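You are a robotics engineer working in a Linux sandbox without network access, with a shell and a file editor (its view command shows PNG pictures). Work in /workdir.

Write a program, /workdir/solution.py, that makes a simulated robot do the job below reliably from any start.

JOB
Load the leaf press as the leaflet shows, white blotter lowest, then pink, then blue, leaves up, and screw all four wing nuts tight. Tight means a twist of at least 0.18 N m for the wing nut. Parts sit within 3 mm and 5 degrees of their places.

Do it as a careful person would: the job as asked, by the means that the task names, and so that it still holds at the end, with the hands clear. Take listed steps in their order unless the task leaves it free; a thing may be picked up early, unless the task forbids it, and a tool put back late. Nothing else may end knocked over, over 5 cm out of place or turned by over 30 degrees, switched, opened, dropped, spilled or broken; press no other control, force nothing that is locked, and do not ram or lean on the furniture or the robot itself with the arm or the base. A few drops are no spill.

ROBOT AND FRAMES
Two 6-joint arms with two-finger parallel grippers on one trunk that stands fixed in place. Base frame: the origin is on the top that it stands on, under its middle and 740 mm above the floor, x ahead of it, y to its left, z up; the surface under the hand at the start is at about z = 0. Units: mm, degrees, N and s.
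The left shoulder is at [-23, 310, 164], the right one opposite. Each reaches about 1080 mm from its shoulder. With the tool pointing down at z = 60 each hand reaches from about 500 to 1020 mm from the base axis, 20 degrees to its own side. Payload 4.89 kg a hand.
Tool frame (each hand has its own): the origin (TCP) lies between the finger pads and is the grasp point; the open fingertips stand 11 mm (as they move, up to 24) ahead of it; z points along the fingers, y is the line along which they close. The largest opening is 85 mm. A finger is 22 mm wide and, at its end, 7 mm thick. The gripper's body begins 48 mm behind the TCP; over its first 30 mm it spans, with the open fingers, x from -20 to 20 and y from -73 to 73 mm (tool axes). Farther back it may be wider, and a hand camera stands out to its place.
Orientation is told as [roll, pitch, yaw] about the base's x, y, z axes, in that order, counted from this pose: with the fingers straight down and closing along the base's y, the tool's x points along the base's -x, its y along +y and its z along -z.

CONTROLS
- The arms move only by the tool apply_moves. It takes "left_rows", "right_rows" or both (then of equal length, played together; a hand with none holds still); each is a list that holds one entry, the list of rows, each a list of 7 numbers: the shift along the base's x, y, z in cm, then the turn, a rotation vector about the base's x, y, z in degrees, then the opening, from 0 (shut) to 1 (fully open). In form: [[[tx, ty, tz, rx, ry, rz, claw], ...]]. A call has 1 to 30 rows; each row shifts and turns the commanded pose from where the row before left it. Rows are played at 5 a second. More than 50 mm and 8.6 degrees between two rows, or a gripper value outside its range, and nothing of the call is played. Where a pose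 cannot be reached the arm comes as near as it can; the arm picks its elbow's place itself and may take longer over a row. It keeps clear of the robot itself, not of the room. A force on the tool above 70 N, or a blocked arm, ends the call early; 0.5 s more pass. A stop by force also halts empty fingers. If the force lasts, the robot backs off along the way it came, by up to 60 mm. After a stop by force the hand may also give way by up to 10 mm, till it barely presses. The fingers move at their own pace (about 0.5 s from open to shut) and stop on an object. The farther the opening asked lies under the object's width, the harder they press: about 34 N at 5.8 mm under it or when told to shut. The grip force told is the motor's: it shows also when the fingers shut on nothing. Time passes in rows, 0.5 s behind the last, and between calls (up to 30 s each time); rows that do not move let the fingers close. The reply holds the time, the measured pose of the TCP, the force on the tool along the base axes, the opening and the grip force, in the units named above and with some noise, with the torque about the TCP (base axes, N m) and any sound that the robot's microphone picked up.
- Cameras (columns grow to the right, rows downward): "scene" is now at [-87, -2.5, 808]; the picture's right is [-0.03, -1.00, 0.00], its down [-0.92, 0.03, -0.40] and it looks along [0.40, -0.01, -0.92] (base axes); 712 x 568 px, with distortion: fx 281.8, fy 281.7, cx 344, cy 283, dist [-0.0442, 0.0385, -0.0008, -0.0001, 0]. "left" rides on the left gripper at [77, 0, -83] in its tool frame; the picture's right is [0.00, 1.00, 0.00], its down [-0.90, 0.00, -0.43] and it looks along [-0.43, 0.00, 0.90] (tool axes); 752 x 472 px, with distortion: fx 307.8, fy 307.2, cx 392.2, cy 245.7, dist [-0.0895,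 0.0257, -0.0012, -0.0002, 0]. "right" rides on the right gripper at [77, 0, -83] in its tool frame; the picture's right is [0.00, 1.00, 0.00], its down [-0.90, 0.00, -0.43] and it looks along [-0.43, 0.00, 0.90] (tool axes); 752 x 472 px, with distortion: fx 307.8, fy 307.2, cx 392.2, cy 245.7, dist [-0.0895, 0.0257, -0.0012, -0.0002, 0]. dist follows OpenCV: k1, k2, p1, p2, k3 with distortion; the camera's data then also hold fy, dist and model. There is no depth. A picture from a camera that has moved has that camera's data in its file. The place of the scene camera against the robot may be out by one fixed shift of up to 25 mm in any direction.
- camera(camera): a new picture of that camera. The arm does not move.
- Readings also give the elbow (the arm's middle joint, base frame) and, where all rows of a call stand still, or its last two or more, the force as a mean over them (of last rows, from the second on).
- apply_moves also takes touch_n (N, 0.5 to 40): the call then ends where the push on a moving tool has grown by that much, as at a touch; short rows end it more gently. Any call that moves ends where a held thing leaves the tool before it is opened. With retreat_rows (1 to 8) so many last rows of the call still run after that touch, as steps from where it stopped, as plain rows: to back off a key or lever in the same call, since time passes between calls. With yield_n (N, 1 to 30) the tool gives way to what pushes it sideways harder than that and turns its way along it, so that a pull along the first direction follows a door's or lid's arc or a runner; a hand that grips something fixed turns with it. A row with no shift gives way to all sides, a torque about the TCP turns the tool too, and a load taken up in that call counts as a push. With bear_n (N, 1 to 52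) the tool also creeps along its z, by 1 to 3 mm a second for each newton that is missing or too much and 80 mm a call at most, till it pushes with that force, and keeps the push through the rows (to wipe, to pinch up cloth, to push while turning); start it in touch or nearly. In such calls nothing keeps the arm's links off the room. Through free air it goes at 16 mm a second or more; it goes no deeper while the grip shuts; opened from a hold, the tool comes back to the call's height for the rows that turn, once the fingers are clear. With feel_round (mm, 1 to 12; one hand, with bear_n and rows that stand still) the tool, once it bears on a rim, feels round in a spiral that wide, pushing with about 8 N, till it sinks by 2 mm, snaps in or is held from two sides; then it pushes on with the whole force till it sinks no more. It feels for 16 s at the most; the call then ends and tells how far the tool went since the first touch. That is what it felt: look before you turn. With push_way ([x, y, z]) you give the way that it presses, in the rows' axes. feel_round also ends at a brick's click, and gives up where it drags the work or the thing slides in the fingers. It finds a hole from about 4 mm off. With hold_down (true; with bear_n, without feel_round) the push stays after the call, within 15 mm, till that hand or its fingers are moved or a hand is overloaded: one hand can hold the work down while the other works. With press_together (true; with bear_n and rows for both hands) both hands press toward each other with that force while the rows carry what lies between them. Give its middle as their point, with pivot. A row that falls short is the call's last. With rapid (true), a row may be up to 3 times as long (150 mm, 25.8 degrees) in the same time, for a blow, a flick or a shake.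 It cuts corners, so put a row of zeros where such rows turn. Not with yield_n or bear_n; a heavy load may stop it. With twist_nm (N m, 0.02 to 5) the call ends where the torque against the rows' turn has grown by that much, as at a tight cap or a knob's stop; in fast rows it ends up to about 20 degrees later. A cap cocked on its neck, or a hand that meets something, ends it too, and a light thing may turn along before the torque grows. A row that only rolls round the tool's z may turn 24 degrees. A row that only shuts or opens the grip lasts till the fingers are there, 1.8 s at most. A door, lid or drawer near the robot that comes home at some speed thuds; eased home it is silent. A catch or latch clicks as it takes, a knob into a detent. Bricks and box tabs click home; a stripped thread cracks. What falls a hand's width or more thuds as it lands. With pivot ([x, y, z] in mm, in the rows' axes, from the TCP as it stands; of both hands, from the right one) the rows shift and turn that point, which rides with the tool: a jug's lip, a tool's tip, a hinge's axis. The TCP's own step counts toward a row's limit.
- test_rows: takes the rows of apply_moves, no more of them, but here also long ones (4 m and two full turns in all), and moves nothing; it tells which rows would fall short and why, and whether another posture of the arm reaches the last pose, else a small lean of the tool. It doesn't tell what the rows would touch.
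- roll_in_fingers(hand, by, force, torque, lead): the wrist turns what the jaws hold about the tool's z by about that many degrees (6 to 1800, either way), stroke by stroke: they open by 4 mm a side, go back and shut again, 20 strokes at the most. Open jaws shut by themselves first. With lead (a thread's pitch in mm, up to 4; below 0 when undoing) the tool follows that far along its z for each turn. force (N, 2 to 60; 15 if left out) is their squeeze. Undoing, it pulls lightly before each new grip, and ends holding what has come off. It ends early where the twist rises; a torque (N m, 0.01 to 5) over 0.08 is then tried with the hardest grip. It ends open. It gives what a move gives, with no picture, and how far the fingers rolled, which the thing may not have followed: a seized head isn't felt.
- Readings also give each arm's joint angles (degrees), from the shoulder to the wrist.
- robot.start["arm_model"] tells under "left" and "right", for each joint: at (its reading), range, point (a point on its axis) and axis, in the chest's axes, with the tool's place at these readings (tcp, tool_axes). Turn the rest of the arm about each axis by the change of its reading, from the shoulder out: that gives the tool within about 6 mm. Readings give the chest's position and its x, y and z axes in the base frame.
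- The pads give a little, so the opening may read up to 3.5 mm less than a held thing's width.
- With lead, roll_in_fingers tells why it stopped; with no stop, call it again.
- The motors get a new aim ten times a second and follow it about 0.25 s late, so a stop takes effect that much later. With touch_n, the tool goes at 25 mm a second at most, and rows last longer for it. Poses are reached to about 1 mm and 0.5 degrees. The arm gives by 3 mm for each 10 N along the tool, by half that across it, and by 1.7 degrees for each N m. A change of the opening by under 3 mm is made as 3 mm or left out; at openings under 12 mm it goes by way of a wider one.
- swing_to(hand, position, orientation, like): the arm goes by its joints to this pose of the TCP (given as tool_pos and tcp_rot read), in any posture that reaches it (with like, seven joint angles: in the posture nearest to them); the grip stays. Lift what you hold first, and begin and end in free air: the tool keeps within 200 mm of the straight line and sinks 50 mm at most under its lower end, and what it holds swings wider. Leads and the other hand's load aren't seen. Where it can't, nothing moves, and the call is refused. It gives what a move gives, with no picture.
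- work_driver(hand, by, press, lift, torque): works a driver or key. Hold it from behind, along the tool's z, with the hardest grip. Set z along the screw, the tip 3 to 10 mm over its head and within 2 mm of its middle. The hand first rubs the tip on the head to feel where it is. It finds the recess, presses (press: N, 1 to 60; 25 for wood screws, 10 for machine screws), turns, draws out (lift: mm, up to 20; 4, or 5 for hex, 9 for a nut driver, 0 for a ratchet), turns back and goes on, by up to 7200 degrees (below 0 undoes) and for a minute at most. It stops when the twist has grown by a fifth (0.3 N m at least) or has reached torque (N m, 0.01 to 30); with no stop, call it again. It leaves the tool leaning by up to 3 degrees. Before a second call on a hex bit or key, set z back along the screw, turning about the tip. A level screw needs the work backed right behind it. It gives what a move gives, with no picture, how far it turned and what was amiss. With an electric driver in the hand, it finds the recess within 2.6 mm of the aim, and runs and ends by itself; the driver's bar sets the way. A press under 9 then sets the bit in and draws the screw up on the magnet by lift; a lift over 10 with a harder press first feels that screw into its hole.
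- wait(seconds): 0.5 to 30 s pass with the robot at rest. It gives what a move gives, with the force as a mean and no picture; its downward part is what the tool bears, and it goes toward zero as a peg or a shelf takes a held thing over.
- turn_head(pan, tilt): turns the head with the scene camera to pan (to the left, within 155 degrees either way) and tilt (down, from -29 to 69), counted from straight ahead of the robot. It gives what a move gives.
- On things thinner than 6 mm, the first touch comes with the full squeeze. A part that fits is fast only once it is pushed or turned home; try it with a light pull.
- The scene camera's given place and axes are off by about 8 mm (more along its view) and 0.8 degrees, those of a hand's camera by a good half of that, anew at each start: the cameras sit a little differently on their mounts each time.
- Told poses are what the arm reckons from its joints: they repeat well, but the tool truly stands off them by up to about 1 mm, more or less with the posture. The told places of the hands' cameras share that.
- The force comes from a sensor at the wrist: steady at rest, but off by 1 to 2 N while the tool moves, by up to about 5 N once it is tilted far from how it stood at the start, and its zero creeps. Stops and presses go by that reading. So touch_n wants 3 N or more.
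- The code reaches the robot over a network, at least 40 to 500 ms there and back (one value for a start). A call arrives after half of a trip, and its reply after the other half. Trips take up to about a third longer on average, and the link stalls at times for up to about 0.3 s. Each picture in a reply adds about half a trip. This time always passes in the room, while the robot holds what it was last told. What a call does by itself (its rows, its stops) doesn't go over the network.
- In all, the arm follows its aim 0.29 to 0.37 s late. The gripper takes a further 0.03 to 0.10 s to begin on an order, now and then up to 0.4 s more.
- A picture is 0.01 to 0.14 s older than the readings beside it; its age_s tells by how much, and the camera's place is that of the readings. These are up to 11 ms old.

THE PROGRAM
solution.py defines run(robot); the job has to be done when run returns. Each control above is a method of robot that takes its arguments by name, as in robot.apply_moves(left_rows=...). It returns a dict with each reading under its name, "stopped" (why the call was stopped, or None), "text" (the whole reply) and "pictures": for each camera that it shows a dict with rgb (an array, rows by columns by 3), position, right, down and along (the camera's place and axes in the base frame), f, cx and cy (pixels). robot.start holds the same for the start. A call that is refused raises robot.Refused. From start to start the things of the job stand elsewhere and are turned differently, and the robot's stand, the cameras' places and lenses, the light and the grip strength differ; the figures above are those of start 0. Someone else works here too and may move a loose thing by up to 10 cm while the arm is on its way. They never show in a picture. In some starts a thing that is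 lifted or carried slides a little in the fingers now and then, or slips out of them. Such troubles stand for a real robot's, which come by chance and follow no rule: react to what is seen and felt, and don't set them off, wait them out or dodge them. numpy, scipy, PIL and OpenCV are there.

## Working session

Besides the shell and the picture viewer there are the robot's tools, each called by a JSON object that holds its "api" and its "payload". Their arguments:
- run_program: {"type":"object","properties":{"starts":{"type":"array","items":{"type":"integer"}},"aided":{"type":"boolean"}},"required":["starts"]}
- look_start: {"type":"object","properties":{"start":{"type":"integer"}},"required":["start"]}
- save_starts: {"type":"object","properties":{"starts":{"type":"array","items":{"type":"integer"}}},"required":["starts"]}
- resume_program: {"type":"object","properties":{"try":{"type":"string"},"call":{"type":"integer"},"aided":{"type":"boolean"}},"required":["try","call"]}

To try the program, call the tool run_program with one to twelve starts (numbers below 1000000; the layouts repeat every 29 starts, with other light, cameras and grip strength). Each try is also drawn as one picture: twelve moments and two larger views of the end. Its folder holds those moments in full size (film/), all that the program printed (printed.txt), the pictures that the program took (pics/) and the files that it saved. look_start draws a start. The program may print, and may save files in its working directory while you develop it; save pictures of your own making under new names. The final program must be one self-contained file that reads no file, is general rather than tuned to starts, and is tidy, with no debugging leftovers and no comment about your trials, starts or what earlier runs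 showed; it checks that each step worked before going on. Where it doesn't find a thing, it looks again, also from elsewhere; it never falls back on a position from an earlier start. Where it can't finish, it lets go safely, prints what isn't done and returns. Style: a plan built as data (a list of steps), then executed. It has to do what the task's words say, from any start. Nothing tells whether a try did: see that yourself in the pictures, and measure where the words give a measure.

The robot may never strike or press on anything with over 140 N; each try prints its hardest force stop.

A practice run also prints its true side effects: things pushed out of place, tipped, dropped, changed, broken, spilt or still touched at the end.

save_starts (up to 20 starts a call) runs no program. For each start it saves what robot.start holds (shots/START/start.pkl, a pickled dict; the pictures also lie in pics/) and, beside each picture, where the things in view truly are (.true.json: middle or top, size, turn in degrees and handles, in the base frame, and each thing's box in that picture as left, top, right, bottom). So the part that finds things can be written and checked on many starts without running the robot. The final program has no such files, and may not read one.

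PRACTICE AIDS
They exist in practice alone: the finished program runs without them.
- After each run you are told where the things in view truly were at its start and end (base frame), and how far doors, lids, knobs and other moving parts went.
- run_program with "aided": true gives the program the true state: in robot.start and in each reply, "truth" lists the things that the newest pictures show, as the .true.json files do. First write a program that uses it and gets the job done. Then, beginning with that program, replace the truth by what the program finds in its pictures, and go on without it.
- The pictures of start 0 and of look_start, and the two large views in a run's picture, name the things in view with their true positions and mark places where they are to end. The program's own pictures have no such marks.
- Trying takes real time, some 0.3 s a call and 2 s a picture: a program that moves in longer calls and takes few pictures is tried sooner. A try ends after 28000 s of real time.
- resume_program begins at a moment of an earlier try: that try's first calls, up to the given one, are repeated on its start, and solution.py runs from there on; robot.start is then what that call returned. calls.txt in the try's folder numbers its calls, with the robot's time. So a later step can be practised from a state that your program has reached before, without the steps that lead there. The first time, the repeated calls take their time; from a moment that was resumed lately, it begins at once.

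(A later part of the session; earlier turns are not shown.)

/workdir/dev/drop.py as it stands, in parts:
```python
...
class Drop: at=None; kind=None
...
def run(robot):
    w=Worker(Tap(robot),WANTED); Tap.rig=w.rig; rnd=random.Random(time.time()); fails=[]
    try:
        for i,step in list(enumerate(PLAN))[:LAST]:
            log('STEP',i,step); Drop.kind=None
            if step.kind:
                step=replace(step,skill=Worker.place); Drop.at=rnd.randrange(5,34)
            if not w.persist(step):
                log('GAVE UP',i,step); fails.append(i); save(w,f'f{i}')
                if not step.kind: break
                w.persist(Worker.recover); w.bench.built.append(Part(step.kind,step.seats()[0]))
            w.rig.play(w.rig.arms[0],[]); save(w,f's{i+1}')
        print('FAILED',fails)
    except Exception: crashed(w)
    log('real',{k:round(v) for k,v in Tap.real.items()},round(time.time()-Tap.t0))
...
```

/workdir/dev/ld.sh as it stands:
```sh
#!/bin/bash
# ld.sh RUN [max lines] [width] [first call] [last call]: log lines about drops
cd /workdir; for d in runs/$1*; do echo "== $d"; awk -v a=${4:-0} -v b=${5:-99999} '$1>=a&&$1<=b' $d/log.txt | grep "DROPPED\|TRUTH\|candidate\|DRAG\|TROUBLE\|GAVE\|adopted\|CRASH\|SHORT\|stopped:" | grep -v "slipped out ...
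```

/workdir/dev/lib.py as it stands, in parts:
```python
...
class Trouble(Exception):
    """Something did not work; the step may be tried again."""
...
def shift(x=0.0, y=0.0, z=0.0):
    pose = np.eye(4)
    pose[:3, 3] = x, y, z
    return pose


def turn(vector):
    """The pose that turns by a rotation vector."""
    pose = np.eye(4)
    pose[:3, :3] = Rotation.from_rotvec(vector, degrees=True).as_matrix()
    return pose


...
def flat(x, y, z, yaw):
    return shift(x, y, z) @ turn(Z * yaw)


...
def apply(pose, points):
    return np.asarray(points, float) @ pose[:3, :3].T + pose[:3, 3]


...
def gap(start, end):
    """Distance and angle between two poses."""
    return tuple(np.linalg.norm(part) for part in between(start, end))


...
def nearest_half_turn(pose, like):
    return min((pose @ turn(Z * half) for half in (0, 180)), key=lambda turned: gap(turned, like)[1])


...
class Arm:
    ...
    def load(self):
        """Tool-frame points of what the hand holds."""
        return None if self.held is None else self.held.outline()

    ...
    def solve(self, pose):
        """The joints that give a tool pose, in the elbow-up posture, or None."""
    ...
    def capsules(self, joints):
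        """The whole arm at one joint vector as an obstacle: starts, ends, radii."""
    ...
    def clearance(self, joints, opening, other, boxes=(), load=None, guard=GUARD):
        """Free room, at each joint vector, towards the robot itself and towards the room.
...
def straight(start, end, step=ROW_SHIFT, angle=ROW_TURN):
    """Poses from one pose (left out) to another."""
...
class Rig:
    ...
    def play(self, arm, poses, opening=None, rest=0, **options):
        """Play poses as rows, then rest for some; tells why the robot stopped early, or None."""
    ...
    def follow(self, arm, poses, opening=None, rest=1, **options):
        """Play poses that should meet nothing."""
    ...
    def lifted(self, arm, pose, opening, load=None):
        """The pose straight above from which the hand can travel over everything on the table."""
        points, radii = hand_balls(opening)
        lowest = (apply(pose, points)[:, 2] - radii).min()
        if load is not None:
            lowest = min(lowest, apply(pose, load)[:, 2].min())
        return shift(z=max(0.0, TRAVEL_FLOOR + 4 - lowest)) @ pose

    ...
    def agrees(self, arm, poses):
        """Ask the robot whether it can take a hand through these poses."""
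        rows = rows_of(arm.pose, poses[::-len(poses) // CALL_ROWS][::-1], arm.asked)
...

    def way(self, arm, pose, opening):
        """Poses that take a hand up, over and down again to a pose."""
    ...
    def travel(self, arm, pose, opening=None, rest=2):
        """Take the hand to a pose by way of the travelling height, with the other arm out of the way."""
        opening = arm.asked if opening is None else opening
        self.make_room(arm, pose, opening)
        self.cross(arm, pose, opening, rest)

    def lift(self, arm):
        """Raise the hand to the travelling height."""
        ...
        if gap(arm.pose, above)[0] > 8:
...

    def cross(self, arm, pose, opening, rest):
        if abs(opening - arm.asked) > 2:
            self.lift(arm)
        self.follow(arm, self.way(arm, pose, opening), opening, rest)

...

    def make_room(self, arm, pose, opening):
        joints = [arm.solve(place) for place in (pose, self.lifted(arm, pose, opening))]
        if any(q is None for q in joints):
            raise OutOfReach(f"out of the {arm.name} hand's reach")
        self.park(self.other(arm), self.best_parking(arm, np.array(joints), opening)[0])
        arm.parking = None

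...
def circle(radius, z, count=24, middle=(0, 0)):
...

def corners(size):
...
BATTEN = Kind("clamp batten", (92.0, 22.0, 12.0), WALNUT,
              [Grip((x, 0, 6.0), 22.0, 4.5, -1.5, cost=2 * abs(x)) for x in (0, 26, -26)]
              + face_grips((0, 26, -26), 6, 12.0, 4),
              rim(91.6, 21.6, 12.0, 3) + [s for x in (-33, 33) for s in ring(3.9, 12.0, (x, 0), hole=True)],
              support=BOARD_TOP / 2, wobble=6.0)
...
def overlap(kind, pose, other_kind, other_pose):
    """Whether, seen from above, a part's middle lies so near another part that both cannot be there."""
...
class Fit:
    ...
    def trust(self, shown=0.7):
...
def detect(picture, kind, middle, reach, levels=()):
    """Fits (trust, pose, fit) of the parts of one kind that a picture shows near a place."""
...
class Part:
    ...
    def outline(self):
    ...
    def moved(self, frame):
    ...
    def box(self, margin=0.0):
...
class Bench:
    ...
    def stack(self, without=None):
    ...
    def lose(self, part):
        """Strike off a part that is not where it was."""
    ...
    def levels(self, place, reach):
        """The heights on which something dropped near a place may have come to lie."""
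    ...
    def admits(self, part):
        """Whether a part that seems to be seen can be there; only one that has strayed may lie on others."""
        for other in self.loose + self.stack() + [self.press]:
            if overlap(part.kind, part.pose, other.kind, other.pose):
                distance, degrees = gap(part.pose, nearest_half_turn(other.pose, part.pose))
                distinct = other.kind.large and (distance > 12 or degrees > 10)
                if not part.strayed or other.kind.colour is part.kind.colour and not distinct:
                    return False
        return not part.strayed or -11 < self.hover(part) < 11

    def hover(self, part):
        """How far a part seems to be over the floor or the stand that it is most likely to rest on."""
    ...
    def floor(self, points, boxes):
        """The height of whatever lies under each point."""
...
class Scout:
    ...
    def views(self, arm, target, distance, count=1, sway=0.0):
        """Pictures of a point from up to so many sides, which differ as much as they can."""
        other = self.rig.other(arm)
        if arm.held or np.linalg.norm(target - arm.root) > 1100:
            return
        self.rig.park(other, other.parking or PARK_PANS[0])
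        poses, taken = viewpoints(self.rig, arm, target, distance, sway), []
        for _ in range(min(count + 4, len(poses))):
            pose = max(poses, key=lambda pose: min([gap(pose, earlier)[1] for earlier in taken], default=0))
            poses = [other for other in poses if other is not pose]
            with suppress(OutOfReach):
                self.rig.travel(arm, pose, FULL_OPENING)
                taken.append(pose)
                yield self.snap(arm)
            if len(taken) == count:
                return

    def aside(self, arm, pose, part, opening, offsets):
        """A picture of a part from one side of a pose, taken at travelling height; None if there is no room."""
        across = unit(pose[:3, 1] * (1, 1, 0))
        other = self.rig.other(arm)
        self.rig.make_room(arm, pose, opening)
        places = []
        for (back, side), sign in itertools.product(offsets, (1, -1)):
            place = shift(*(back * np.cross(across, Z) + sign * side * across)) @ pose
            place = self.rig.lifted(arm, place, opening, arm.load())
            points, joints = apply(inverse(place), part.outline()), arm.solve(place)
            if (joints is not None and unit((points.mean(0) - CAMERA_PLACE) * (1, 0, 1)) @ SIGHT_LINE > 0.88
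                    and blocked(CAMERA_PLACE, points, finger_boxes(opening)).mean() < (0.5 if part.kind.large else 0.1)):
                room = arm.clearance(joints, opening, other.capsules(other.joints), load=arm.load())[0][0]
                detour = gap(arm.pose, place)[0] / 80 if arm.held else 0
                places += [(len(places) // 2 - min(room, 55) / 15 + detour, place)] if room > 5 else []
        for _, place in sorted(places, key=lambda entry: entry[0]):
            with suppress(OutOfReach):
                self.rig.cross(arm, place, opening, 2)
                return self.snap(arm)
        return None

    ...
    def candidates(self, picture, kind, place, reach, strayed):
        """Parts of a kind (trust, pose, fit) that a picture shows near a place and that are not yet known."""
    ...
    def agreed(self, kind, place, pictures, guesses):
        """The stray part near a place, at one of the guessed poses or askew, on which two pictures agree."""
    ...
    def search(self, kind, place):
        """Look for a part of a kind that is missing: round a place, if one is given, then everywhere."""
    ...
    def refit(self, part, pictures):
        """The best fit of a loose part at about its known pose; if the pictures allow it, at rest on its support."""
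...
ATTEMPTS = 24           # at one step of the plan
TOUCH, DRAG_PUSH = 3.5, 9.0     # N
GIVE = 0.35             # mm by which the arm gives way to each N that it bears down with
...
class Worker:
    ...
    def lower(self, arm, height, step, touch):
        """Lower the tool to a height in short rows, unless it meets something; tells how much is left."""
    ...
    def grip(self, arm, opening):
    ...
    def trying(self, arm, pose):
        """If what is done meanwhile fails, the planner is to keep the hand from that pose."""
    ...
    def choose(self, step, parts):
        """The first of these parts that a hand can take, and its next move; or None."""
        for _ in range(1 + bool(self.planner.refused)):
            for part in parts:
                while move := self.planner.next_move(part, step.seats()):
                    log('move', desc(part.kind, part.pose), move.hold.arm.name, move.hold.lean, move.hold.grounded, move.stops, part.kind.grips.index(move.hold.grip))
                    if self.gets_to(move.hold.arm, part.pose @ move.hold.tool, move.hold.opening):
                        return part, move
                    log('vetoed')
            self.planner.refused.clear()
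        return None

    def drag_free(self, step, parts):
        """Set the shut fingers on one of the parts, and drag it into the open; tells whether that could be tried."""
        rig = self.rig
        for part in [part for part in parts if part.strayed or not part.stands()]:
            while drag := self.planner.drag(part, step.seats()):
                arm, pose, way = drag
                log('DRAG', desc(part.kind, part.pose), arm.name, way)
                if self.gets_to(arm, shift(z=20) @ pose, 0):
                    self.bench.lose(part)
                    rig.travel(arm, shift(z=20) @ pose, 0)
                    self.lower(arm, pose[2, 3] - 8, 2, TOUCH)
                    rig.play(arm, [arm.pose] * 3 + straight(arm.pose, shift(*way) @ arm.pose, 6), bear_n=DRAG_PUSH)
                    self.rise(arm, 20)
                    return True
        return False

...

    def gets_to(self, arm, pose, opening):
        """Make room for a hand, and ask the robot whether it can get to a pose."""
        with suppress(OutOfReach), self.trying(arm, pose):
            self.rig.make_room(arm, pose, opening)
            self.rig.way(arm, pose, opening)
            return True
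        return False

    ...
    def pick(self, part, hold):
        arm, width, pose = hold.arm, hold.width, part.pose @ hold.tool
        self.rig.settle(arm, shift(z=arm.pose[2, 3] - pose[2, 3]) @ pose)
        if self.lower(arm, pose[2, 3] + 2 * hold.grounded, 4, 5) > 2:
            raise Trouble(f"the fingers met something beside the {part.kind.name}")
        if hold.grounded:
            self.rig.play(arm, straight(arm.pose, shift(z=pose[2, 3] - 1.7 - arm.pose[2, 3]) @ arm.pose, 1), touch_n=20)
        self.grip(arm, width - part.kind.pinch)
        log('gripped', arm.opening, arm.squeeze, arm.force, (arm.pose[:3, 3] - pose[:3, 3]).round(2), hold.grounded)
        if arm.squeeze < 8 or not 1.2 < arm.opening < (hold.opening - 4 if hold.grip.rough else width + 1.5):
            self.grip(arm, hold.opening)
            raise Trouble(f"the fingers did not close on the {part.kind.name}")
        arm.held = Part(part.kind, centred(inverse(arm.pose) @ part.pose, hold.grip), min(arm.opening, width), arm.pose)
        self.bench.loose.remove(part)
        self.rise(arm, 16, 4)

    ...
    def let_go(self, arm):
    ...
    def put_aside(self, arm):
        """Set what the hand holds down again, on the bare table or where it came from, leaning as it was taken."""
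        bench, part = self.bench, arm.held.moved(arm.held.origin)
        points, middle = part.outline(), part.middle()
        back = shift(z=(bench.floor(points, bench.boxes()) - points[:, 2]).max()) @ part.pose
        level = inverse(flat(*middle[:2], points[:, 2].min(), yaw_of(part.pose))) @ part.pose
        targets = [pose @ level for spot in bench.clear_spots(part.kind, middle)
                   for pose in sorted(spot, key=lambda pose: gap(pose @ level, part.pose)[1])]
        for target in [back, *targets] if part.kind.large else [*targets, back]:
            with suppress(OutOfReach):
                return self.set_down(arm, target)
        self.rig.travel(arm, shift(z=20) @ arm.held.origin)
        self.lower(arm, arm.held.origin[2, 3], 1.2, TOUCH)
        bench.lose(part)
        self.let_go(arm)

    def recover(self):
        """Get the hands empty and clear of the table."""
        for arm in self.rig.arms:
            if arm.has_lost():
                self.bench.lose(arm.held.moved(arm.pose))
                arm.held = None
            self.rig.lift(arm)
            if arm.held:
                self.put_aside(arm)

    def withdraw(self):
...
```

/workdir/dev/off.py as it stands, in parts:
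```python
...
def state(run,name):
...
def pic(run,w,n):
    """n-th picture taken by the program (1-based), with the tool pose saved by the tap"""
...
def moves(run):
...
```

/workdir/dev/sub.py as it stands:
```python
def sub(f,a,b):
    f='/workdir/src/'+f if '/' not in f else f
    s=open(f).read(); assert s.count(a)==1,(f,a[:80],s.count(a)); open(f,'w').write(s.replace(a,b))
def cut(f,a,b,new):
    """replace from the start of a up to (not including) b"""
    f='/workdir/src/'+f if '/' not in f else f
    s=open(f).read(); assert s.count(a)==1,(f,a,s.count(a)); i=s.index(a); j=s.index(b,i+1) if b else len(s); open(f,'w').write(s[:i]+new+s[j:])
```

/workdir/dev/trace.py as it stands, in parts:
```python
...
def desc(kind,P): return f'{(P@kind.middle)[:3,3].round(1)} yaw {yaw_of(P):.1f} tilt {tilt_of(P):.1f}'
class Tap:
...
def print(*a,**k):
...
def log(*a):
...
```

View /tmp/v.png

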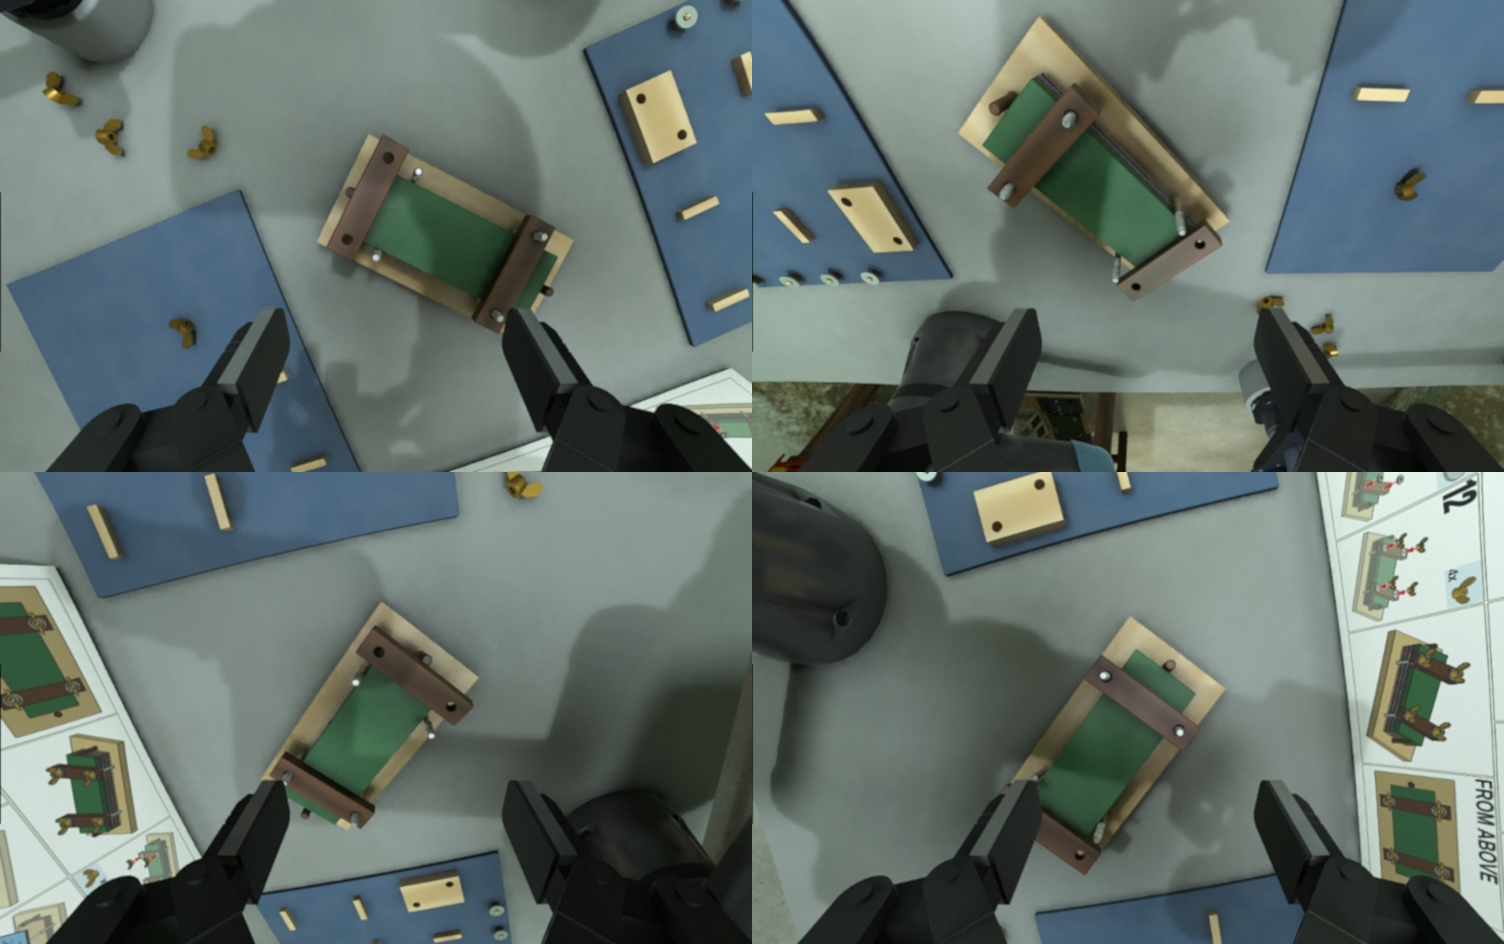

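```bash
cd /workdir; cat > /tmp/a.py <<'E'
from off import *
w=state('055_start8','s13')
b=w.bench; sc=w.scout
lib.log=lambda *a:None
tr=np.array([257,172,51.])
b.loose=[p for p in b.loose if p.kind is not BATTEN]
place=np.array([276,188,10.])
print(b.levels(place,170))
P={n:pic('055_start8',w,n) for n in (132,133,134,135,136,137,138)}
for n in (132,133,134):
    print(n)
    for t,pose,r in detect(P[n],BATTEN,place,170,b.levels(place,170))[:10]:
        p=Part(BATTEN,pose,strayed=True); print('  %.2f'%t,desc(BATTEN,pose),b.admits(p),round(b.hover(p),1))
g=flat(257,172,51,133)@turn(X*11)@shift(z=-6)
for s in (1,-1):
  g=flat(257,172,51,133)@turn(X*11*s)@shift(z=-6)
  for pr in ((133,132),(134,133),(136,135),(138,137)):
    r=sc.refit(Part(BATTEN,g),[P[i] for i in pr]); print(s,pr,'%.2f q%.2f s%.2f c%.2f'%(r.trust(),r.quality,r.shown,r.colour),desc(BATTEN,r.pose),b.admits(Part(BATTEN,r.pose,strayed=True)))
E
dev/py /tmp/a.py
```

```text
[3.0, np.float64(13.885359525250088), np.float64(20.885359525250088), np.float64(27.885359525250088), np.float64(34.88535952525009), np.float64(43.88535952525008), np.float64(55.88535952525008)]
132
  0.92 [257.4 171.3  50.6] yaw 131.6 tilt 7.8 False -1.9
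  0.91 [257.3 171.3  50.2] yaw 131.7 tilt 7.3 False -2.3
  0.90 [349.5 255.4  49.8] yaw 134.5 tilt 2.8 False -25.4
  0.90 [257.3 171.4  49.8] yaw 131.8 tilt 6.5 False -2.7
  0.88 [349.7 255.8  48.9] yaw 133.9 tilt 1.4 False -25.5
  0.88 [349.6 255.7  49.2] yaw 134.0 tilt 1.7 False -25.4
  0.82 [258.  171.1  53.3] yaw 132.1 tilt 5.2 False 1.0
  0.82 [350.8 256.2  46.8] yaw 133.9 tilt 1.0 False -27.6
  0.65 [364.3 256.6  27.2] yaw 134.7 tilt 13.1 True 1.3
  0.63 [364.7 253.4  30.9] yaw 134.1 tilt 10.4 True 1.9
133
  0.99 [254.4 171.   47.5] yaw 131.5 tilt 13.4 False -4.8
  0.97 [257.2 171.5  50.6] yaw 132.8 tilt 11.0 False -1.4
  0.89 [265.2 171.6  58.4] yaw 133.4 tilt 6.6 True 6.6
  0.83 [351.3 254.5  49.5] yaw 133.5 tilt 3.1 False -26.1
  0.81 [349.6 256.3  48.8] yaw 133.6 tilt 1.0 False -25.6
  0.74 [353.2 252.7  51.4] yaw 133.4 tilt 5.8 False -25.7
  0.71 [248.7 164.6  36.8] yaw 133.2 tilt 22.4 False -18.1
  0.69 [251.3 165.2  39.7] yaw 134.1 tilt 19.8 False -13.7
  0.57 [351.8 253.6  44.7] yaw 134.0 tilt 3.9 False -31.7
  0.47 [345.6 257.5  21.6] yaw 133.9 tilt 0.2 True -1.4
134
  0.98 [257.7 171.4  49.7] yaw 132.8 tilt 11.0 False -2.7
  0.98 [257.6 171.3  50.4] yaw 132.7 tilt 11.4 False -1.8
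  0.90 [350.6 256.7  47.5] yaw 134.5 tilt 1.8 False -27.1
  0.88 [257.2 173.7  43.7] yaw 133.1 tilt 7.6 False -8.5
  0.88 [350.  255.9  48.8] yaw 133.5 tilt 0.9 False -25.2
  0.85 [356.  275.4  25.4] yaw 131.8 tilt 10.8 True -0.1
  0.85 [354.4 272.4  29.7] yaw 130.3 tilt 9.9 True 3.9
  0.85 [347.1 248.3  58.6] yaw 132.7 tilt 2.7 False -16.4
  0.78 [352.2 261.8  41.3] yaw 134.3 tilt 3.7 False -33.5
  0.75 [259.4 165.8  66. ] yaw 131.9 tilt 4.9 False 12.1
1 (133, 132) 0.85 q0.85 s1.00 c0.66 [256.4 171.2  49.5] yaw 132.4 tilt 12.3 False
1 (134, 133) 0.97 q0.97 s1.00 c0.90 [257.7 171.2  51.1] yaw 132.7 tilt 11.6 False
1 (136, 135) 0.82 q0.82 s1.00 c0.65 [258.  172.2  52.7] yaw 131.3 tilt 16.1 False
1 (138, 137) 0.90 q0.90 s1.00 c0.83 [256.4 170.3  52.5] yaw 131.0 tilt 24.4 False
-1 (133, 132) 0.84 q0.84 s1.00 c0.65 [256.5 171.1  49.6] yaw 132.4 tilt 11.4 False
-1 (134, 133) 0.54 q0.54 s1.00 c0.82 [257.6 171.5  52.8] yaw 132.5 tilt 16.9 False
-1 (136, 135) 0.86 q0.86 s1.00 c0.63 [257.2 171.6  51.4] yaw 134.7 tilt 8.9 False
-1 (138, 137) 0.91 q0.91 s1.00 c0.81 [255.8 169.8  51.1] yaw 131.9 tilt 32.4 False
```

```bash
cd /workdir; grep "STEP 1[4-8]\|GAVE\|CRASH\|placed\|adopted" runs/055_start9/log.txt | tail -12 | cut -c1-150; tail -5 runs/055_start9/log.txt | cut -c1-200; cat runs/055_start9/printed.txt | tail -5 | cut -c1-300
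```

```text
456 p97 placed [-0. -0.1 32.9] yaw -0.1 tilt 0.1 q 0.95 s 1.00 c 0.97
509 p108 placed [0.4 -1. 38.6] yaw -0.0 tilt 0.2 q 0.96 s 1.00 c 0.90
539 p114 placed [50.4 -0.5 50.7] yaw 89.7 tilt 1.7 q 0.82 s 1.00 c 0.77
586 p124 placed [-49.9 -0.9 49.1] yaw -89.4 tilt 1.2 q 0.81 s 1.00 c 0.87
587 p124 STEP 14 place: washer at (50.0, 33.0), 56 mm up
661 p139 placed [49.5 33.7 57.1] yaw 0.0 tilt 0.3 q 0.90 s 1.00 c 1.00
662 p139 STEP 15 place: washer at (-50.0, -33.0), 56 mm up
796 p166 placed [-49. -32.9 56.5] yaw -0.0 tilt 0.3 q 0.72 s 1.00 c 0.99
797 p166 STEP 16 place: washer at (50.0, -33.0), 56 mm up
1020 p217 placed [50.1 -33.9 57.5] yaw 0.0 tilt 0.7 q 0.88 s 1.00 c 0.98
1021 p217 STEP 17 place: washer at (-50.0, 33.0), 56 mm up
1402 p318 placed [-50.2 33. 60.1] yaw -0.0 tilt 0.1 q 1.00 s 1.00 c 1.00
1397 p317 held [0. 0.2 0.2 0. 0. -0.] 1.00 [0.1 0.2 1.6 -0. 0. -0.] 0.99
1398 p317 sunk -0.2 drop 0.3
1402 p318 placed [-50.2 33. 60.1] yaw -0.0 tilt 0.1 q 1.00 s 1.00 c 1.00
1403 p318 2527s saved s18
1403 p318 real {'test_rows': 152, 'apply_moves': 586, 'camera': 249} 1850
FAILED []
```

```bash
cd /workdir; dev/ld.sh 055_start8 20 150 385 440; cat > /tmp/a.py <<'E'
from off import *
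import re
L=[l for l in open('/workdir/runs/055_start8/log.txt') if 'DRAG' in l]
n=int(re.search(r'p(\d+)',L[0]).group(1)); print(L[0],n)
for l in L: print(l[:120].strip())
w=state('055_start8','s8')
n=[int(re.search(r'p(\d+)',l).group(1)) for l in L if 400<int(l.split()[0])<417][0]
ims=[cv2.imread(pic('055_start8',w,k).file) for k in (n-1,n,n+1,n+2)]
cv2.imwrite('/tmp/v.png',np.vstack([np.hstack(ims[:2]),np.hstack(ims[2:])]))
for m in moves('055_start8'):
    if m[0]==417: print(m[3]['stopped'], np.round(m[1]['left_rows'][0],2))
E
dev/py /tmp/a.py
```

```text
== runs/055_start8
392 p84 DROPPED drying card row 0 at [338. 203. 88.]
396 p85 TRUTH drying card [379.0, 155.0, 2.0] 43.0 0 [0.0, 4.0]
399 p86 candidate drying card 0.97 [379.3 154.2 2.2] yaw 42.8 tilt 0.7
409 p88 DRAG [378.9 155. 2.3] yaw 42.8 tilt 0.1 left [40. 0. 0.]
417 p88 stopped: stopped in row 10 (left hand): the force on the tool passed its limit at 70 N (the readings are from after the stop); th 0.0 19.9
422 p89 TRUTH drying card [391.0, 155.0, 2.0] 43.0 0 [0.0, 4.0]
425 p90 candidate drying card 1.0 [390.9 154.6 2.2] yaw 42.9 tilt 0.1
409 p88 DRAG [378.9 155. 2.3] yaw 42.8 tilt 0.1 left [40. 0. 0.]
 88
409 p88 DRAG [378.9 155. 2.3] yaw 42.8 tilt 0.1 left [40. 0. 0.]
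631 p138 DRAG [233.7 161.1 10.] yaw 133.7 tilt 6.0 left [-55.4 -23. 0.]
658 p144 DRAG [233.8 160.8 10.6] yaw 133.9 tilt 7.7 left [-42.4 -42.4 0.]
678 p148 DRAG [229.2 157.2 6.9] yaw 132.0 tilt 12.7 left [-35.4 -35.4 0.]
762 p165 DRAG [259.2 228.7 15.1] yaw -0.0 tilt 0.3 right [0. 80. 0.]
stopped in row 10 (left hand): the force on the tool passed its limit at 70 N (the readings are from after the stop); the commanded pose is now the measured one [[0.  0.  0.  0.  0.  0.  0. ]
 [0.  0.  0.  0.  0.  0.  0. ]
 [0.  0.  0.  0.  0.  0.  0. ]
 [0.6 0.  0.  0.  0.  0.  0. ]
 [0.6 0.  0.  0.  0.  0.  0. ]
 [0.6 0.  0.  0.  0.  0.  0. ]
 [0.6 0.  0.  0.  0.  0.  0. ]
 [0.6 0.  0.  0.  0.  0.  0. ]
 [0.6 0.  0.  0.  0.  0.  0. ]
 [0.6 0.  0.  0.  0.  0.  0. ]]
```

View /tmp/v.png

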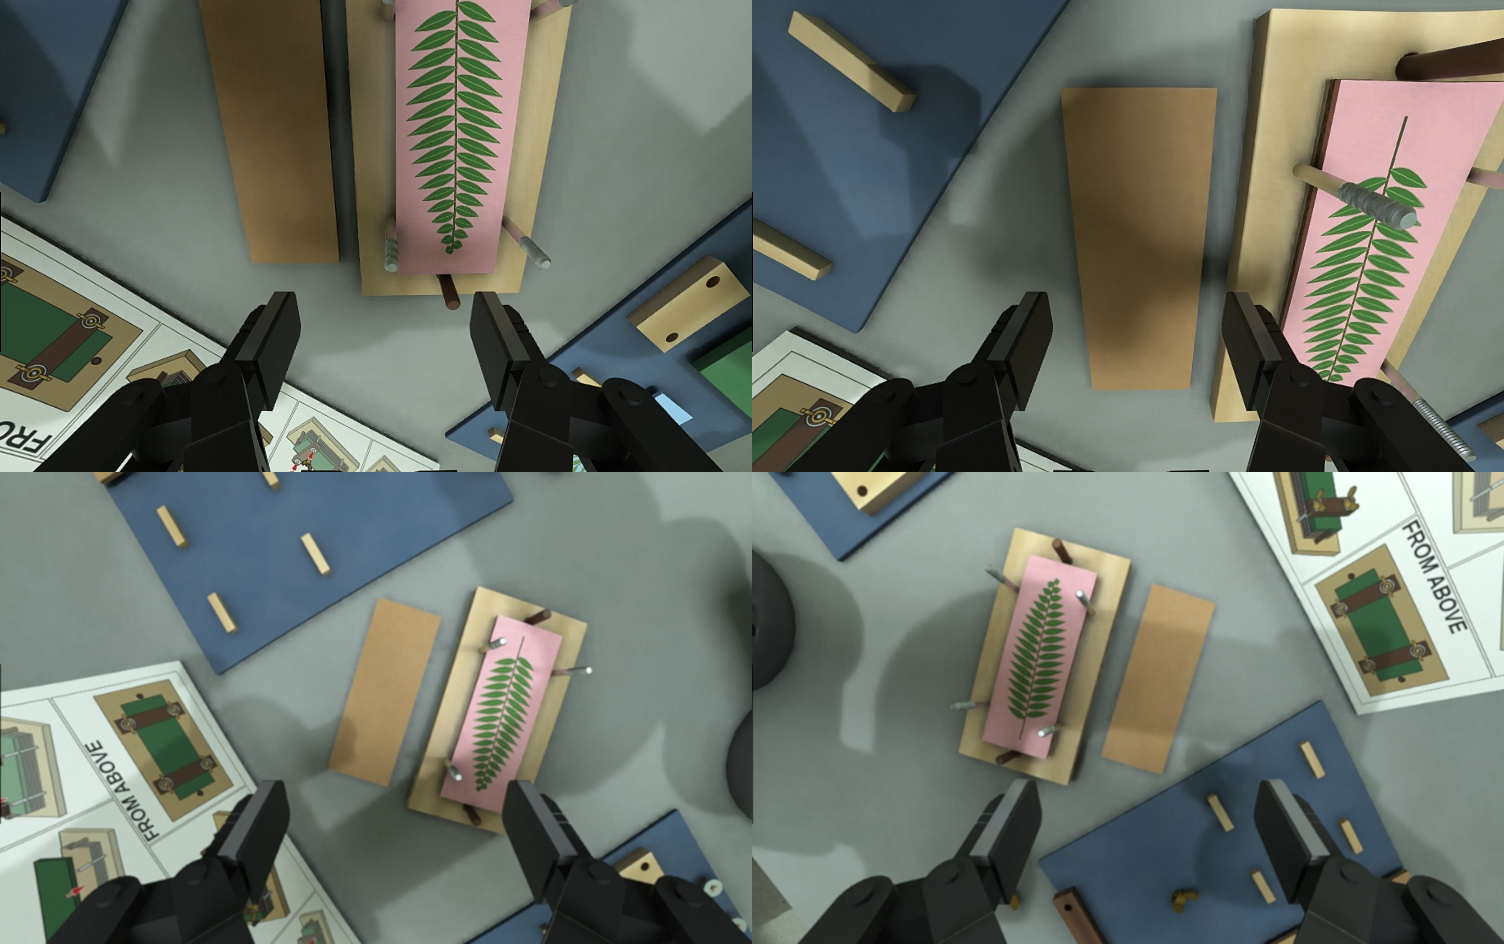

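```bash
cd /workdir; ls runs/055_start8 | head -40; grep -n "^417\|^ *417" runs/055_start8/calls.txt | cut -c1-300; grep -il "hardest" runs/055_start8/* 2>/dev/null; cat > /tmp/a.py <<'E'
from off import *
import glob
for d in sorted(glob.glob('/workdir/runs/04[4-9]*')+glob.glob('/workdir/runs/05*')):
    try: M=moves(d.split('/')[-1])
    except Exception: continue
    for n,k,poses,out in M:
        nm='right' if 'right_rows' in k else 'left'; R=np.array(k[nm+'_rows'][0])
        if 'bear_n' in k and np.abs(R[:,:2]).sum()>1.5:
            print(d[-10:],n,k['bear_n'],R[:,:2].sum(0).round(1),poses[nm=='right'][:3,3].round(),np.round(out[nm+'_tool_pos']),np.round(out[nm+'_tcp_rot']),np.round(out[nm+'_wrist_force']),(out['stopped'] or '')[:70])
E
dev/py /tmp/a.py | head -40
```

```text
calls.txt
f14.pkl
f15.pkl
f16.pkl
f17.pkl
film
film.png
log.txt
moves.pkl
pics
pics.pkl
printed.txt
s1.pkl
s10.pkl
s11.pkl
s12.pkl
s13.pkl
s14.pkl
s15.pkl
s16.pkl
s17.pkl
s18.pkl
s2.pkl
s3.pkl
s4.pkl
s5.pkl
s6.pkl
s7.pkl
s8.pkl
s9.pkl
solution.py
truth.pkl
417:417 677.0 s apply_moves
4170:4170 3275.6 s test_rows
4171:4171 3275.7 s test_rows
4172:4172 3275.8 s test_rows
4173:4173 3275.9 s test_rows
4174:4174 3275.9 s test_rows
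4175:4175 3276.0 s test_rows
4176:4176 3276.1 s test_rows
4177:4177 3276.3 s test_rows
4178:4178 3276.4 s test_rows
4179:4179 3276.6 s test_rows
runs/055_start8/moves.pkl
044_start6 150 6.0 [ 0. -3.] [334. 418.  37.] [332. 389.  30.] [ -0. -15. 146.] [-0. -0. -1.] 
044_start6 439 6.0 [-2.8 -1.1] [293. 242.  28.] [267. 231.  28.] [  0.   0. 114.] [3. 1. 5.] 
044_start6 1905 6.0 [-12.   0.] [361. 330.  81.] [257. 330.  61.] [-0.  0. 90.] [ 1. -0.  0.] 
044_start6 1951 6.0 [-3.4 -8.3] [306. 463.  44.] [295. 439.  44.] [ 0.  0. 90.] [1. 2. 4.] 
044_start6 1975 6.0 [-7.1 -7.1] [309. 451.  45.] [234. 380.  32.] [ 0. 15.  0.] [ 0. -0.  1.] 
044_start6 1988 6.0 [ 3.5 -3.5] [286. 436.  44.] [321. 401.  36.] [ 0. -0. -0.] [0. 3. 1.] 
044_start7 305 6.0 [-1.1  2.8] [426. -70.  42.] [414. -42.  40.] [0. 0. 0.] [-0.  0.  0.] 
044_start7 315 6.0 [0. 3.] [421. -58.  42.] [420. -28.  38.] [ 0. -0.  0.] [-0.  0.  1.] 
044_start7 325 6.0 [-3.4 -8.3] [ 425. -158.   42.] [ 391. -240.   25.] [ 0. -0.  0.] [0. 6. 9.] 
044_start7 336 6.0 [ 0. -9.] [ 423. -170.   42.] [ 423. -260.   25.] [ 0. -0.  0.] [0. 4. 5.] 
044_start7 346 6.0 [ 0. -9.] [ 424. -175.   42.] [ 424. -264.   24.] [0. 0. 0.] [-1.  4.  6.] 
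044_start7 356 6.0 [ 0. -8.] [ 424. -178.   43.] [ 424. -258.   24.] [0. 0. 0.] [0. 4. 6.] 
044_start7 366 6.0 [ 0. -8.] [ 424. -178.   43.] [ 425. -258.   25.] [-0.  0.  1.] [-1.  4.  6.] 
044_start7 849 6.0 [ 0. -6.] [ 421. -209.   38.] [ 421. -268.   25.] [ 0. -0. -2.] [-0.  3.  6.] 
044_start7 859 6.0 [ 0. -6.] [ 421. -210.   38.] [ 421. -269.   25.] [ 0. -0. -2.] [-0.  5.  8.] 
044_start7 869 6.0 [ 0. -6.] [ 421. -210.   38.] [ 421. -269.   25.] [ 0.  0. -1.] [-0.  6. 10.] 
044_start7 880 6.0 [ 0. -6.] [ 421. -209.   38.] [ 422. -269.   25.] [ 0.  0. -2.] [0. 3. 6.] 
044_start7 890 6.0 [ 0. -6.] [ 420. -209.   38.] [ 421. -268.   24.] [ 0. -0. -2.] [0. 4. 8.] 
044_start7 901 6.0 [ 0. -6.] [ 422. -209.   38.] [ 422. -268.   25.] [ 0.  0. -2.] [-1.  4.  7.] 
044_start7 912 6.0 [ 0. -6.] [ 421. -209.   38.] [ 421. -269.   25.] [ 0.  0. -2.] [-1.  4.  7.] 
044_start7 922 6.0 [ 0. -6.] [ 421. -209.   38.] [ 422. -269.   25.] [ 0.  0. -2.] [-2.  2.  4.] 
044_start7 932 6.0 [ 0. -6.] [ 422. -209.   38.] [ 422. -269.   25.] [ 0. -0. -2.] [-0.  5.  8.] 
044_start7 943 6.0 [ 0. -6.] [ 421. -209.   38.] [ 421. -269.   25.] [ 0. -0. -2.] [0. 3. 6.] 
044_start7 953 6.0 [ 0. -6.] [ 422. -210.   38.] [ 422. -270.   25.] [ 0.  0. -2.] [-1.  5.  8.] 
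044_start7 964 6.0 [ 0. -6.] [ 421. -210.   38.] [ 421. -270.   24.] [ 0.  0. -2.] [-0.  2.  5.] 
044_start7 974 6.0 [ 0. -6.] [ 422. -209.   38.] [ 421. -269.   25.] [-0.  0. -2.] [-2.  0.  4.] 
044_start7 984 6.0 [ 0. -6.] [ 421. -209.   38.] [ 421. -268.   25.] [ 0.  0. -2.] [-2.  4.  8.] 
044_start7 994 6.0 [ 0. -6.] [ 421. -209.   38.] [ 421. -269.   25.] [ 0. -0. -2.] [-2.  3.  6.] 
044_start7 1004 6.0 [ 0. -6.] [ 422. -208.   38.] [ 421. -269.   27.] [ 0.  0. -2.] [-0.  0.  1.] 
044_start7 1014 6.0 [ 0. -6.] [ 421. -210.   38.] [ 421. -270.   25.] [ 0.  0. -2.] [-1.  1.  4.] 
044_start7 1024 6.0 [ 0. -6.] [ 422. -209.   38.] [ 421. -269.   25.] [ 0.  0. -2.] [-2.  4.  6.] 
044_start7 1034 6.0 [ 0. -6.] [ 421. -210.   38.] [ 421. -270.   24.] [-0.  0. -2.] [-2.  3.  6.] 
044_start7 1044 6.0 [ 0. -6.] [ 422. -210.   38.] [ 421. -269.   25.] [ 0.  0. -2.] [-0. -0.  1.] 
044_start7 1054 6.0 [ 0. -6.] [ 422. -210.   38.] [ 422. -269.   25.] [-0. -0. -2.] [-1.  1.  6.] 
044_start7 1064 6.0 [ 0. -6.] [ 422. -209.   38.] [ 422. -269.   25.] [ 0.  0. -2.] [-1.  0.  1.] 
044_start7 1074 6.0 [ 0. -6.] [ 421. -209.   38.] [ 421. -269.   25.] [ 0.  0. -2.] [-2.  1.  3.] 
044_start7 1084 6.0 [ 0. -6.] [ 421. -210.   38.] [ 422. -269.   25.] [ 0. -0. -2.] [-1.  4.  8.] 
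044_start7 1095 6.0 [ 0. -6.] [ 422. -210.   38.] [ 422. -269.   25.] [-0. -0. -2.] [-1. -0.  1.] 
044_start7 1105 6.0 [ 0. -6.] [ 422. -210.   38.] [ 422. -269.   24.] [ 0. -0. -2.] [-1.  3.  7.] 
044_start7 1115 6.0 [ 0. -6.] [ 422. -210.   38.] [ 422. -270.   25.] [ 0.  0. -2.] [-1. -0.  1.] 
```

```bash
cd /workdir; cp -r src /tmp/src_055; cat > /tmp/e.py <<'E'
from sub import *
sub('src/50_bench.py','''        for other in self.loose + self.stack() + [self.press]:
            if overlap(part.kind, part.pose, other.kind, other.pose):
                distance, degrees = gap(part.pose, nearest_half_turn(other.pose, part.pose))
                distinct = other.kind.large and (distance > 12 or degrees > 10)
                if not part.strayed or other.kind.colour is part.kind.colour and not distinct:
                    return False
        return not part.strayed or -11 < self.hover(part) < 11
''','''        solid = [self.press, *self.stack()]
        for other in self.loose + solid:
            if overlap(part.kind, part.pose, other.kind, other.pose):
                distance, degrees = gap(part.pose, nearest_half_turn(other.pose, part.pose))
                distinct = other.kind.large and (distance > 12 or degrees > 10)
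                if not part.strayed or other.kind is part.kind and not distinct:
                    return False
        core = apply(part.pose @ part.kind.middle, corners(np.maximum(np.subtract(part.kind.size, 8), 0) * (1, 1, 0)))
        covers = [(middle, size - (6, 6, 0)) for middle, size in (other.box() for other in solid if other.kind.large)]
        buried = (self.floor(core, covers) - core[:, 2]).max() > 6
        return not part.strayed or abs(self.hover(part)) < 11 and not buried
''')
sub('src/20_motion.py','''    def cross(self, arm, pose, opening, rest):''','''    def disengage(self, arm):
        """Raise the hand, and where the robot itself leaves it little room there, move it to where there is more."""
        with suppress(OutOfReach):
            self.lift(arm)
        other, above = self.other(arm), self.lifted(arm, arm.pose, arm.opening, arm.load())
        ranked = []
        for aside in [np.zeros(3), *circle(20, 0, 8), *circle(50, 0, 8), *circle(90, 20, 8)]:
            if (joints := arm.solve(shift(*aside) @ above)) is not None:
                room = arm.clearance(joints, arm.opening, other.capsules(other.joints), load=arm.load())[0][0]
                ranked.append((np.linalg.norm(aside) / 5 - min(room, 15), shift(*aside) @ above))
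        for _, pose in sorted(ranked, key=lambda entry: entry[0]):
            if gap(arm.pose, pose)[0] < 9:
                return
            if self.agrees(arm, straight(arm.pose, pose, 10)):
                return self.follow(arm, straight(arm.pose, pose, 10), touch_n=8)

    def cross(self, arm, pose, opening, rest):''')
sub('src/20_motion.py','''        self.make_room(arm, pose, opening)
        self.cross(arm, pose, opening, rest)''','''        self.make_room(arm, [pose], opening)
        self.cross(arm, pose, opening, rest)''')
sub('src/20_motion.py','''    def make_room(self, arm, pose, opening):
        joints = [arm.solve(place) for place in (pose, self.lifted(arm, pose, opening))]''','''    def make_room(self, arm, poses, opening):
        """Park the other arm so that a hand can be lowered to each of these poses."""
        joints = [arm.solve(place) for pose in poses for place in (pose, self.lifted(arm, pose, opening))]''')
sub('src/60_looking.py','self.rig.make_room(arm, pose, opening)','self.rig.make_room(arm, [pose], opening)')
sub('src/70_skills.py','''                if self.gets_to(arm, shift(z=20) @ pose, 0):
                    self.bench.lose(part)
                    rig.travel(arm, shift(z=20) @ pose, 0)
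                    self.lower(arm, pose[2, 3] - 8, 2, TOUCH)
                    rig.play(arm, [arm.pose] * 3 + straight(arm.pose, shift(*way) @ arm.pose, 6), bear_n=DRAG_PUSH)
''','''                if self.gets_to(arm, [shift(z=20) @ pose, shift(*way) @ pose], 0):
                    self.bench.lose(part)
                    rig.cross(arm, shift(z=20) @ pose, 0, 1)
                    self.lower(arm, pose[2, 3] - 8, 2, TOUCH)
                    rig.play(arm, [arm.pose] * 3 + straight(arm.pose, shift(*way) @ arm.pose, 5),
                             bear_n=DRAG_PUSH, touch_n=3 * DRAG_PUSH)
''')
sub('src/70_skills.py','''    def gets_to(self, arm, pose, opening):
        """Make room for a hand, and ask the robot whether it can get to a pose."""
        with suppress(OutOfReach), self.trying(arm, pose):
            self.rig.make_room(arm, pose, opening)
            self.rig.way(arm, pose, opening)
''','''    def gets_to(self, arm, poses, opening):
        """Make room for a hand, and ask the robot whether it can get to each of these poses."""
        with suppress(OutOfReach), self.trying(arm, poses[0]):
            self.rig.make_room(arm, poses, opening)
            for pose in poses:
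                self.rig.way(arm, pose, opening)
''')
sub('src/70_skills.py','self.gets_to(move.hold.arm, part.pose @ move.hold.tool, move.hold.opening)','self.gets_to(move.hold.arm, [part.pose @ move.hold.tool], move.hold.opening)')
sub('src/70_skills.py','TOUCH, DRAG_PUSH = 3.5, 9.0','TOUCH, DRAG_PUSH = 3.5, 6.0')
sub('src/70_skills.py','''            self.grip(arm, hold.opening)
            raise Trouble(f"the fingers did not close''','''            self.grip(arm, hold.opening)
            self.bench.lose(part)
            raise Trouble(f"the fingers did not close''')
sub('src/70_skills.py','''            self.rig.lift(arm)
            if arm.held:
                self.put_aside(arm)
''','''            self.rig.disengage(arm)
        for arm in self.rig.arms:
            if arm.held:
                self.put_aside(arm)
''')
sub('src/70_skills.py','''        self.rig.travel(arm, shift(z=20) @ arm.held.origin)
        self.lower(arm, arm.held.origin[2, 3], 1.2, TOUCH)
        bench.lose(part)
        self.let_go(arm)
''','''        with suppress(OutOfReach):
            self.rig.travel(arm, shift(z=20) @ arm.held.origin)
        with suppress(OutOfReach):
            self.lower(arm, arm.pose[2, 3] - arm.held.moved(arm.pose).outline()[:, 2].min(), 1.2, TOUCH)
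        bench.lose(arm.held.moved(arm.pose))
        self.let_go(arm)
''')
E
dev/py /tmp/e.py; grep -n "make_room\|gets_to" src/* dev/*.py | grep -v lib.py; cat dev/build.sh; dev/build.sh dev/trace.py dev/r1.py; cat > /tmp/a.py <<'E'
from off import *
w=state('055_start8','s13')
b=w.bench; sc=w.scout
b.loose=[p for p in b.loose if p.kind is not BATTEN]
place=np.array([276,188,10.])
_l=lib.log; lib.log=lambda *a: _l(*a) if a[0]=='candidate' else 0
P={n:pic('055_start8',w,n) for n in range(132,149)}
for a,c in ((133,132),(134,133),(136,135),(138,137),(140,139),(144,143)):
    G=[]
    for n in (a,c):
        g=[]
        for _,pose,_ in sc.candidates(P[n],BATTEN,place,170,True):
            g+=[pose] if all(max(gap(pose,o))>5 for o in g) else []
        G+=g[:12]
    sc.agreed(BATTEN,place,[P[a],P[c]],G)
E
dev/py /tmp/a.py
```

```text
src/20_motion.py:163:        self.make_room(arm, [pose], opening)
src/20_motion.py:230:    def make_room(self, arm, poses, opening):
src/60_looking.py:67:        self.rig.make_room(arm, [pose], opening)
src/70_skills.py:108:                    if self.gets_to(move.hold.arm, [part.pose @ move.hold.tool], move.hold.opening):
src/70_skills.py:121:                if self.gets_to(arm, [shift(z=20) @ pose, shift(*way) @ pose], 0):
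src/70_skills.py:142:    def gets_to(self, arm, poses, opening):
src/70_skills.py:145:            self.rig.make_room(arm, poses, opening)
#!/bin/bash
cd /workdir; cat src/*.py "$@" > solution.py; cat src/*.py > dev/lib.py; python3 -m py_compile solution.py
candidate clamp batten 0.87 [258.1 171.4  51.9] yaw 132.4 tilt 0.6
candidate clamp batten 0.97 [257.7 171.2  51.1] yaw 132.7 tilt 11.6
candidate clamp batten 0.97 [257.7 171.9  52.1] yaw 132.6 tilt 10.1
candidate clamp batten 0.94 [257.9 172.   52.2] yaw 132.2 tilt 9.8
candidate clamp batten 0.97 [257.1 171.   52.2] yaw 132.9 tilt 12.5
candidate clamp batten 0.96 [257.7 171.6  52.2] yaw 132.5 tilt 10.0
```

```bash
cd /workdir; nproc; cat > /tmp/e.py <<'E'
from sub import *
sub('src/20_motion.py','''            if self.agrees(arm, straight(arm.pose, pose, 10)):
                return''','''            if self.agrees(arm, straight(arm.pose, pose, 10)):
                arm.parking = None
                return''')
sub('dev/drop.py','''                if not step.kind: break
''','''                if not step.kind or len(fails)>1: break
''')
sub('dev/drop.py','''            log('STEP',i,step); Drop.kind=None
''','''            log('STEP',i,step); Drop.kind=None
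            if time.time()-Tap.t0>2100: break
''')
sub('dev/drop.py','LAST=18','LAST=20')
E
dev/py /tmp/e.py; dev/build.sh dev/trace.py dev/r1.py dev/drop.py
```

```text
2
```

{"api": "run_program", "payload": {"starts": [10,11], "aided": true}}

```text
start 10: the program ran to its end; ended at 1272 s after 672 calls; force stops 0; side effects: none; picture: runs/056_start10/film.png
truly, at the start (base frame, mm): leaf press base middle [235.0, -8.0, 34.0], turned 95.0 degrees; end stop middle [272.0, 232.0, 29.0], turned -99.0 degrees; end stop middle [225.0, 216.0, 29.0], turned -99.0 degrees; ivy blotter middle [388.0, 212.0, 16.0], turned -9.0 degrees; drying card middle [433.0, -363.0, 16.0], turned 2.0 degrees; fern blotter middle [416.0, 385.0, 16.0], turned -9.0 degrees; drying card middle [428.0, -187.0, 16.0], turned 2.0 degrees; willow blotter middle [402.0, 298.0, 16.0], turned -9.0 degrees; drying card middle [431.0, -275.0, 16.0], turned 2.0 degrees; pressing plate middle [269.0, 363.0, 19.0], turned -99.0 degrees; clamp batten middle [227.0, -407.0, 12.0], turned -47.0 degrees; clamp batten middle [309.0, -342.0, 12.0], turned -88.0 degrees; wide washer middle [204.0, 386.0, 15.0], turned -99.0 degrees; wide washer middle [196.0, 337.0, 15.0], turned -99.0 degrees; wide washer middle [188.0, 287.0, 15.0], turned -99.0 degrees; wing nut middle [131.0, -178.0, 7.0], turned 0.0 degrees
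truly, at the end (base frame, mm): leaf press base middle [235.0, -8.0, 34.0], turned 95.0 degrees; end stop middle [243.0, -94.0, 25.0], turned 2.0 degrees; end stop middle [227.0, 78.0, 25.0], turned -6.0 degrees; drying card middle [433.0, -363.0, 16.0], turned 2.0 degrees; drying card middle [429.0, -191.0, 16.0], turned 1.0 degrees; drying card middle [431.0, -275.0, 16.0], turned 2.0 degrees; clamp batten middle [227.0, -407.0, 12.0], turned -47.0 degrees; clamp batten middle [309.0, -342.0, 12.0], turned -88.0 degrees; wing nut middle [131.0, -178.0, 7.0], turned 0.0 degrees; wing nut middle [187.0, -286.0, 7.0], turned -122.0 degrees; wing nut middle [216.0, -214.0, 12.0], turned 1.0 degrees; wing nut middle [22.0, -159.0, 7.0], turned -76.0 degrees; parts board middle [361.0, -277.0, 7.0], turned -88.0 degrees; leaflet middle [643.0, 41.0, 133.0], turned -89.0 degrees
FAILED [5, 6]

start 11: the program ran to its end; ended at 2911 s after 1550 calls; force stops 0; side effects: none; picture: runs/056_start11/film.png
truly, at the start (base frame, mm): leaf press base middle [216.0, -51.0, 34.0], turned 6.0 degrees; end stop middle [269.0, 173.0, 29.0], turned -104.0 degrees; end stop middle [221.0, 161.0, 29.0], turned -104.0 degrees; ivy blotter middle [383.0, 142.0, 16.0], turned -14.0 degrees; drying card middle [425.0, -408.0, 16.0], turned 0.0 degrees; fern blotter middle [427.0, 312.0, 16.0], turned -14.0 degrees; drying card middle [425.0, -232.0, 16.0], turned 0.0 degrees; willow blotter middle [405.0, 227.0, 16.0], turned -14.0 degrees; drying card middle [425.0, -320.0, 16.0], turned 0.0 degrees; pressing plate middle [278.0, 303.0, 19.0], turned -104.0 degrees; clamp batten middle [283.0, -258.0, 12.0], turned 88.0 degrees; clamp batten middle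 [14.0, -186.0, 6.0], turned 95.0 degrees; wide washer middle [228.0, 381.0, 15.0], turned -104.0 degrees; wide washer middle [215.0, 333.0, 15.0], turned -104.0 degrees; wide washer middle [203.0, 284.0, 15.0], turned -104.0 degrees; wide washer middle [190.0, 236.0, 15.0], turned -104.0 degrees
truly, at the end (base frame, mm): leaf press base middle [213.0, -43.0, 34.0], turned 7.0 degrees; fern blotter middle [213.0, -42.0, 22.0], turned -173.0 degrees; pressing plate middle [214.0, -43.0, 39.0], turned -173.0 degrees; clamp batten middle [264.0, -37.0, 49.0], turned -83.0 degrees; clamp batten middle [164.0, -48.0, 49.0], turned 97.0 degrees; wide washer middle [258.0, -64.0, 63.0], turned 32.0 degrees; wide washer middle [167.0, -82.0, 56.0], turned 150.0 degrees; wide washer middle [259.0, -4.0, 56.0], turned -91.0 degrees; wing nut middle [209.0, -196.0, 12.0], turned -80.0 degrees; wing nut middle [150.0, -264.0, 7.0], turned 161.0 degrees; wing nut middle [60.0, -285.0, 7.0], turned -176.0 degrees; wing nut middle [223.0, -416.0, 12.0], turned -105.0 degrees
FAILED [16]
```

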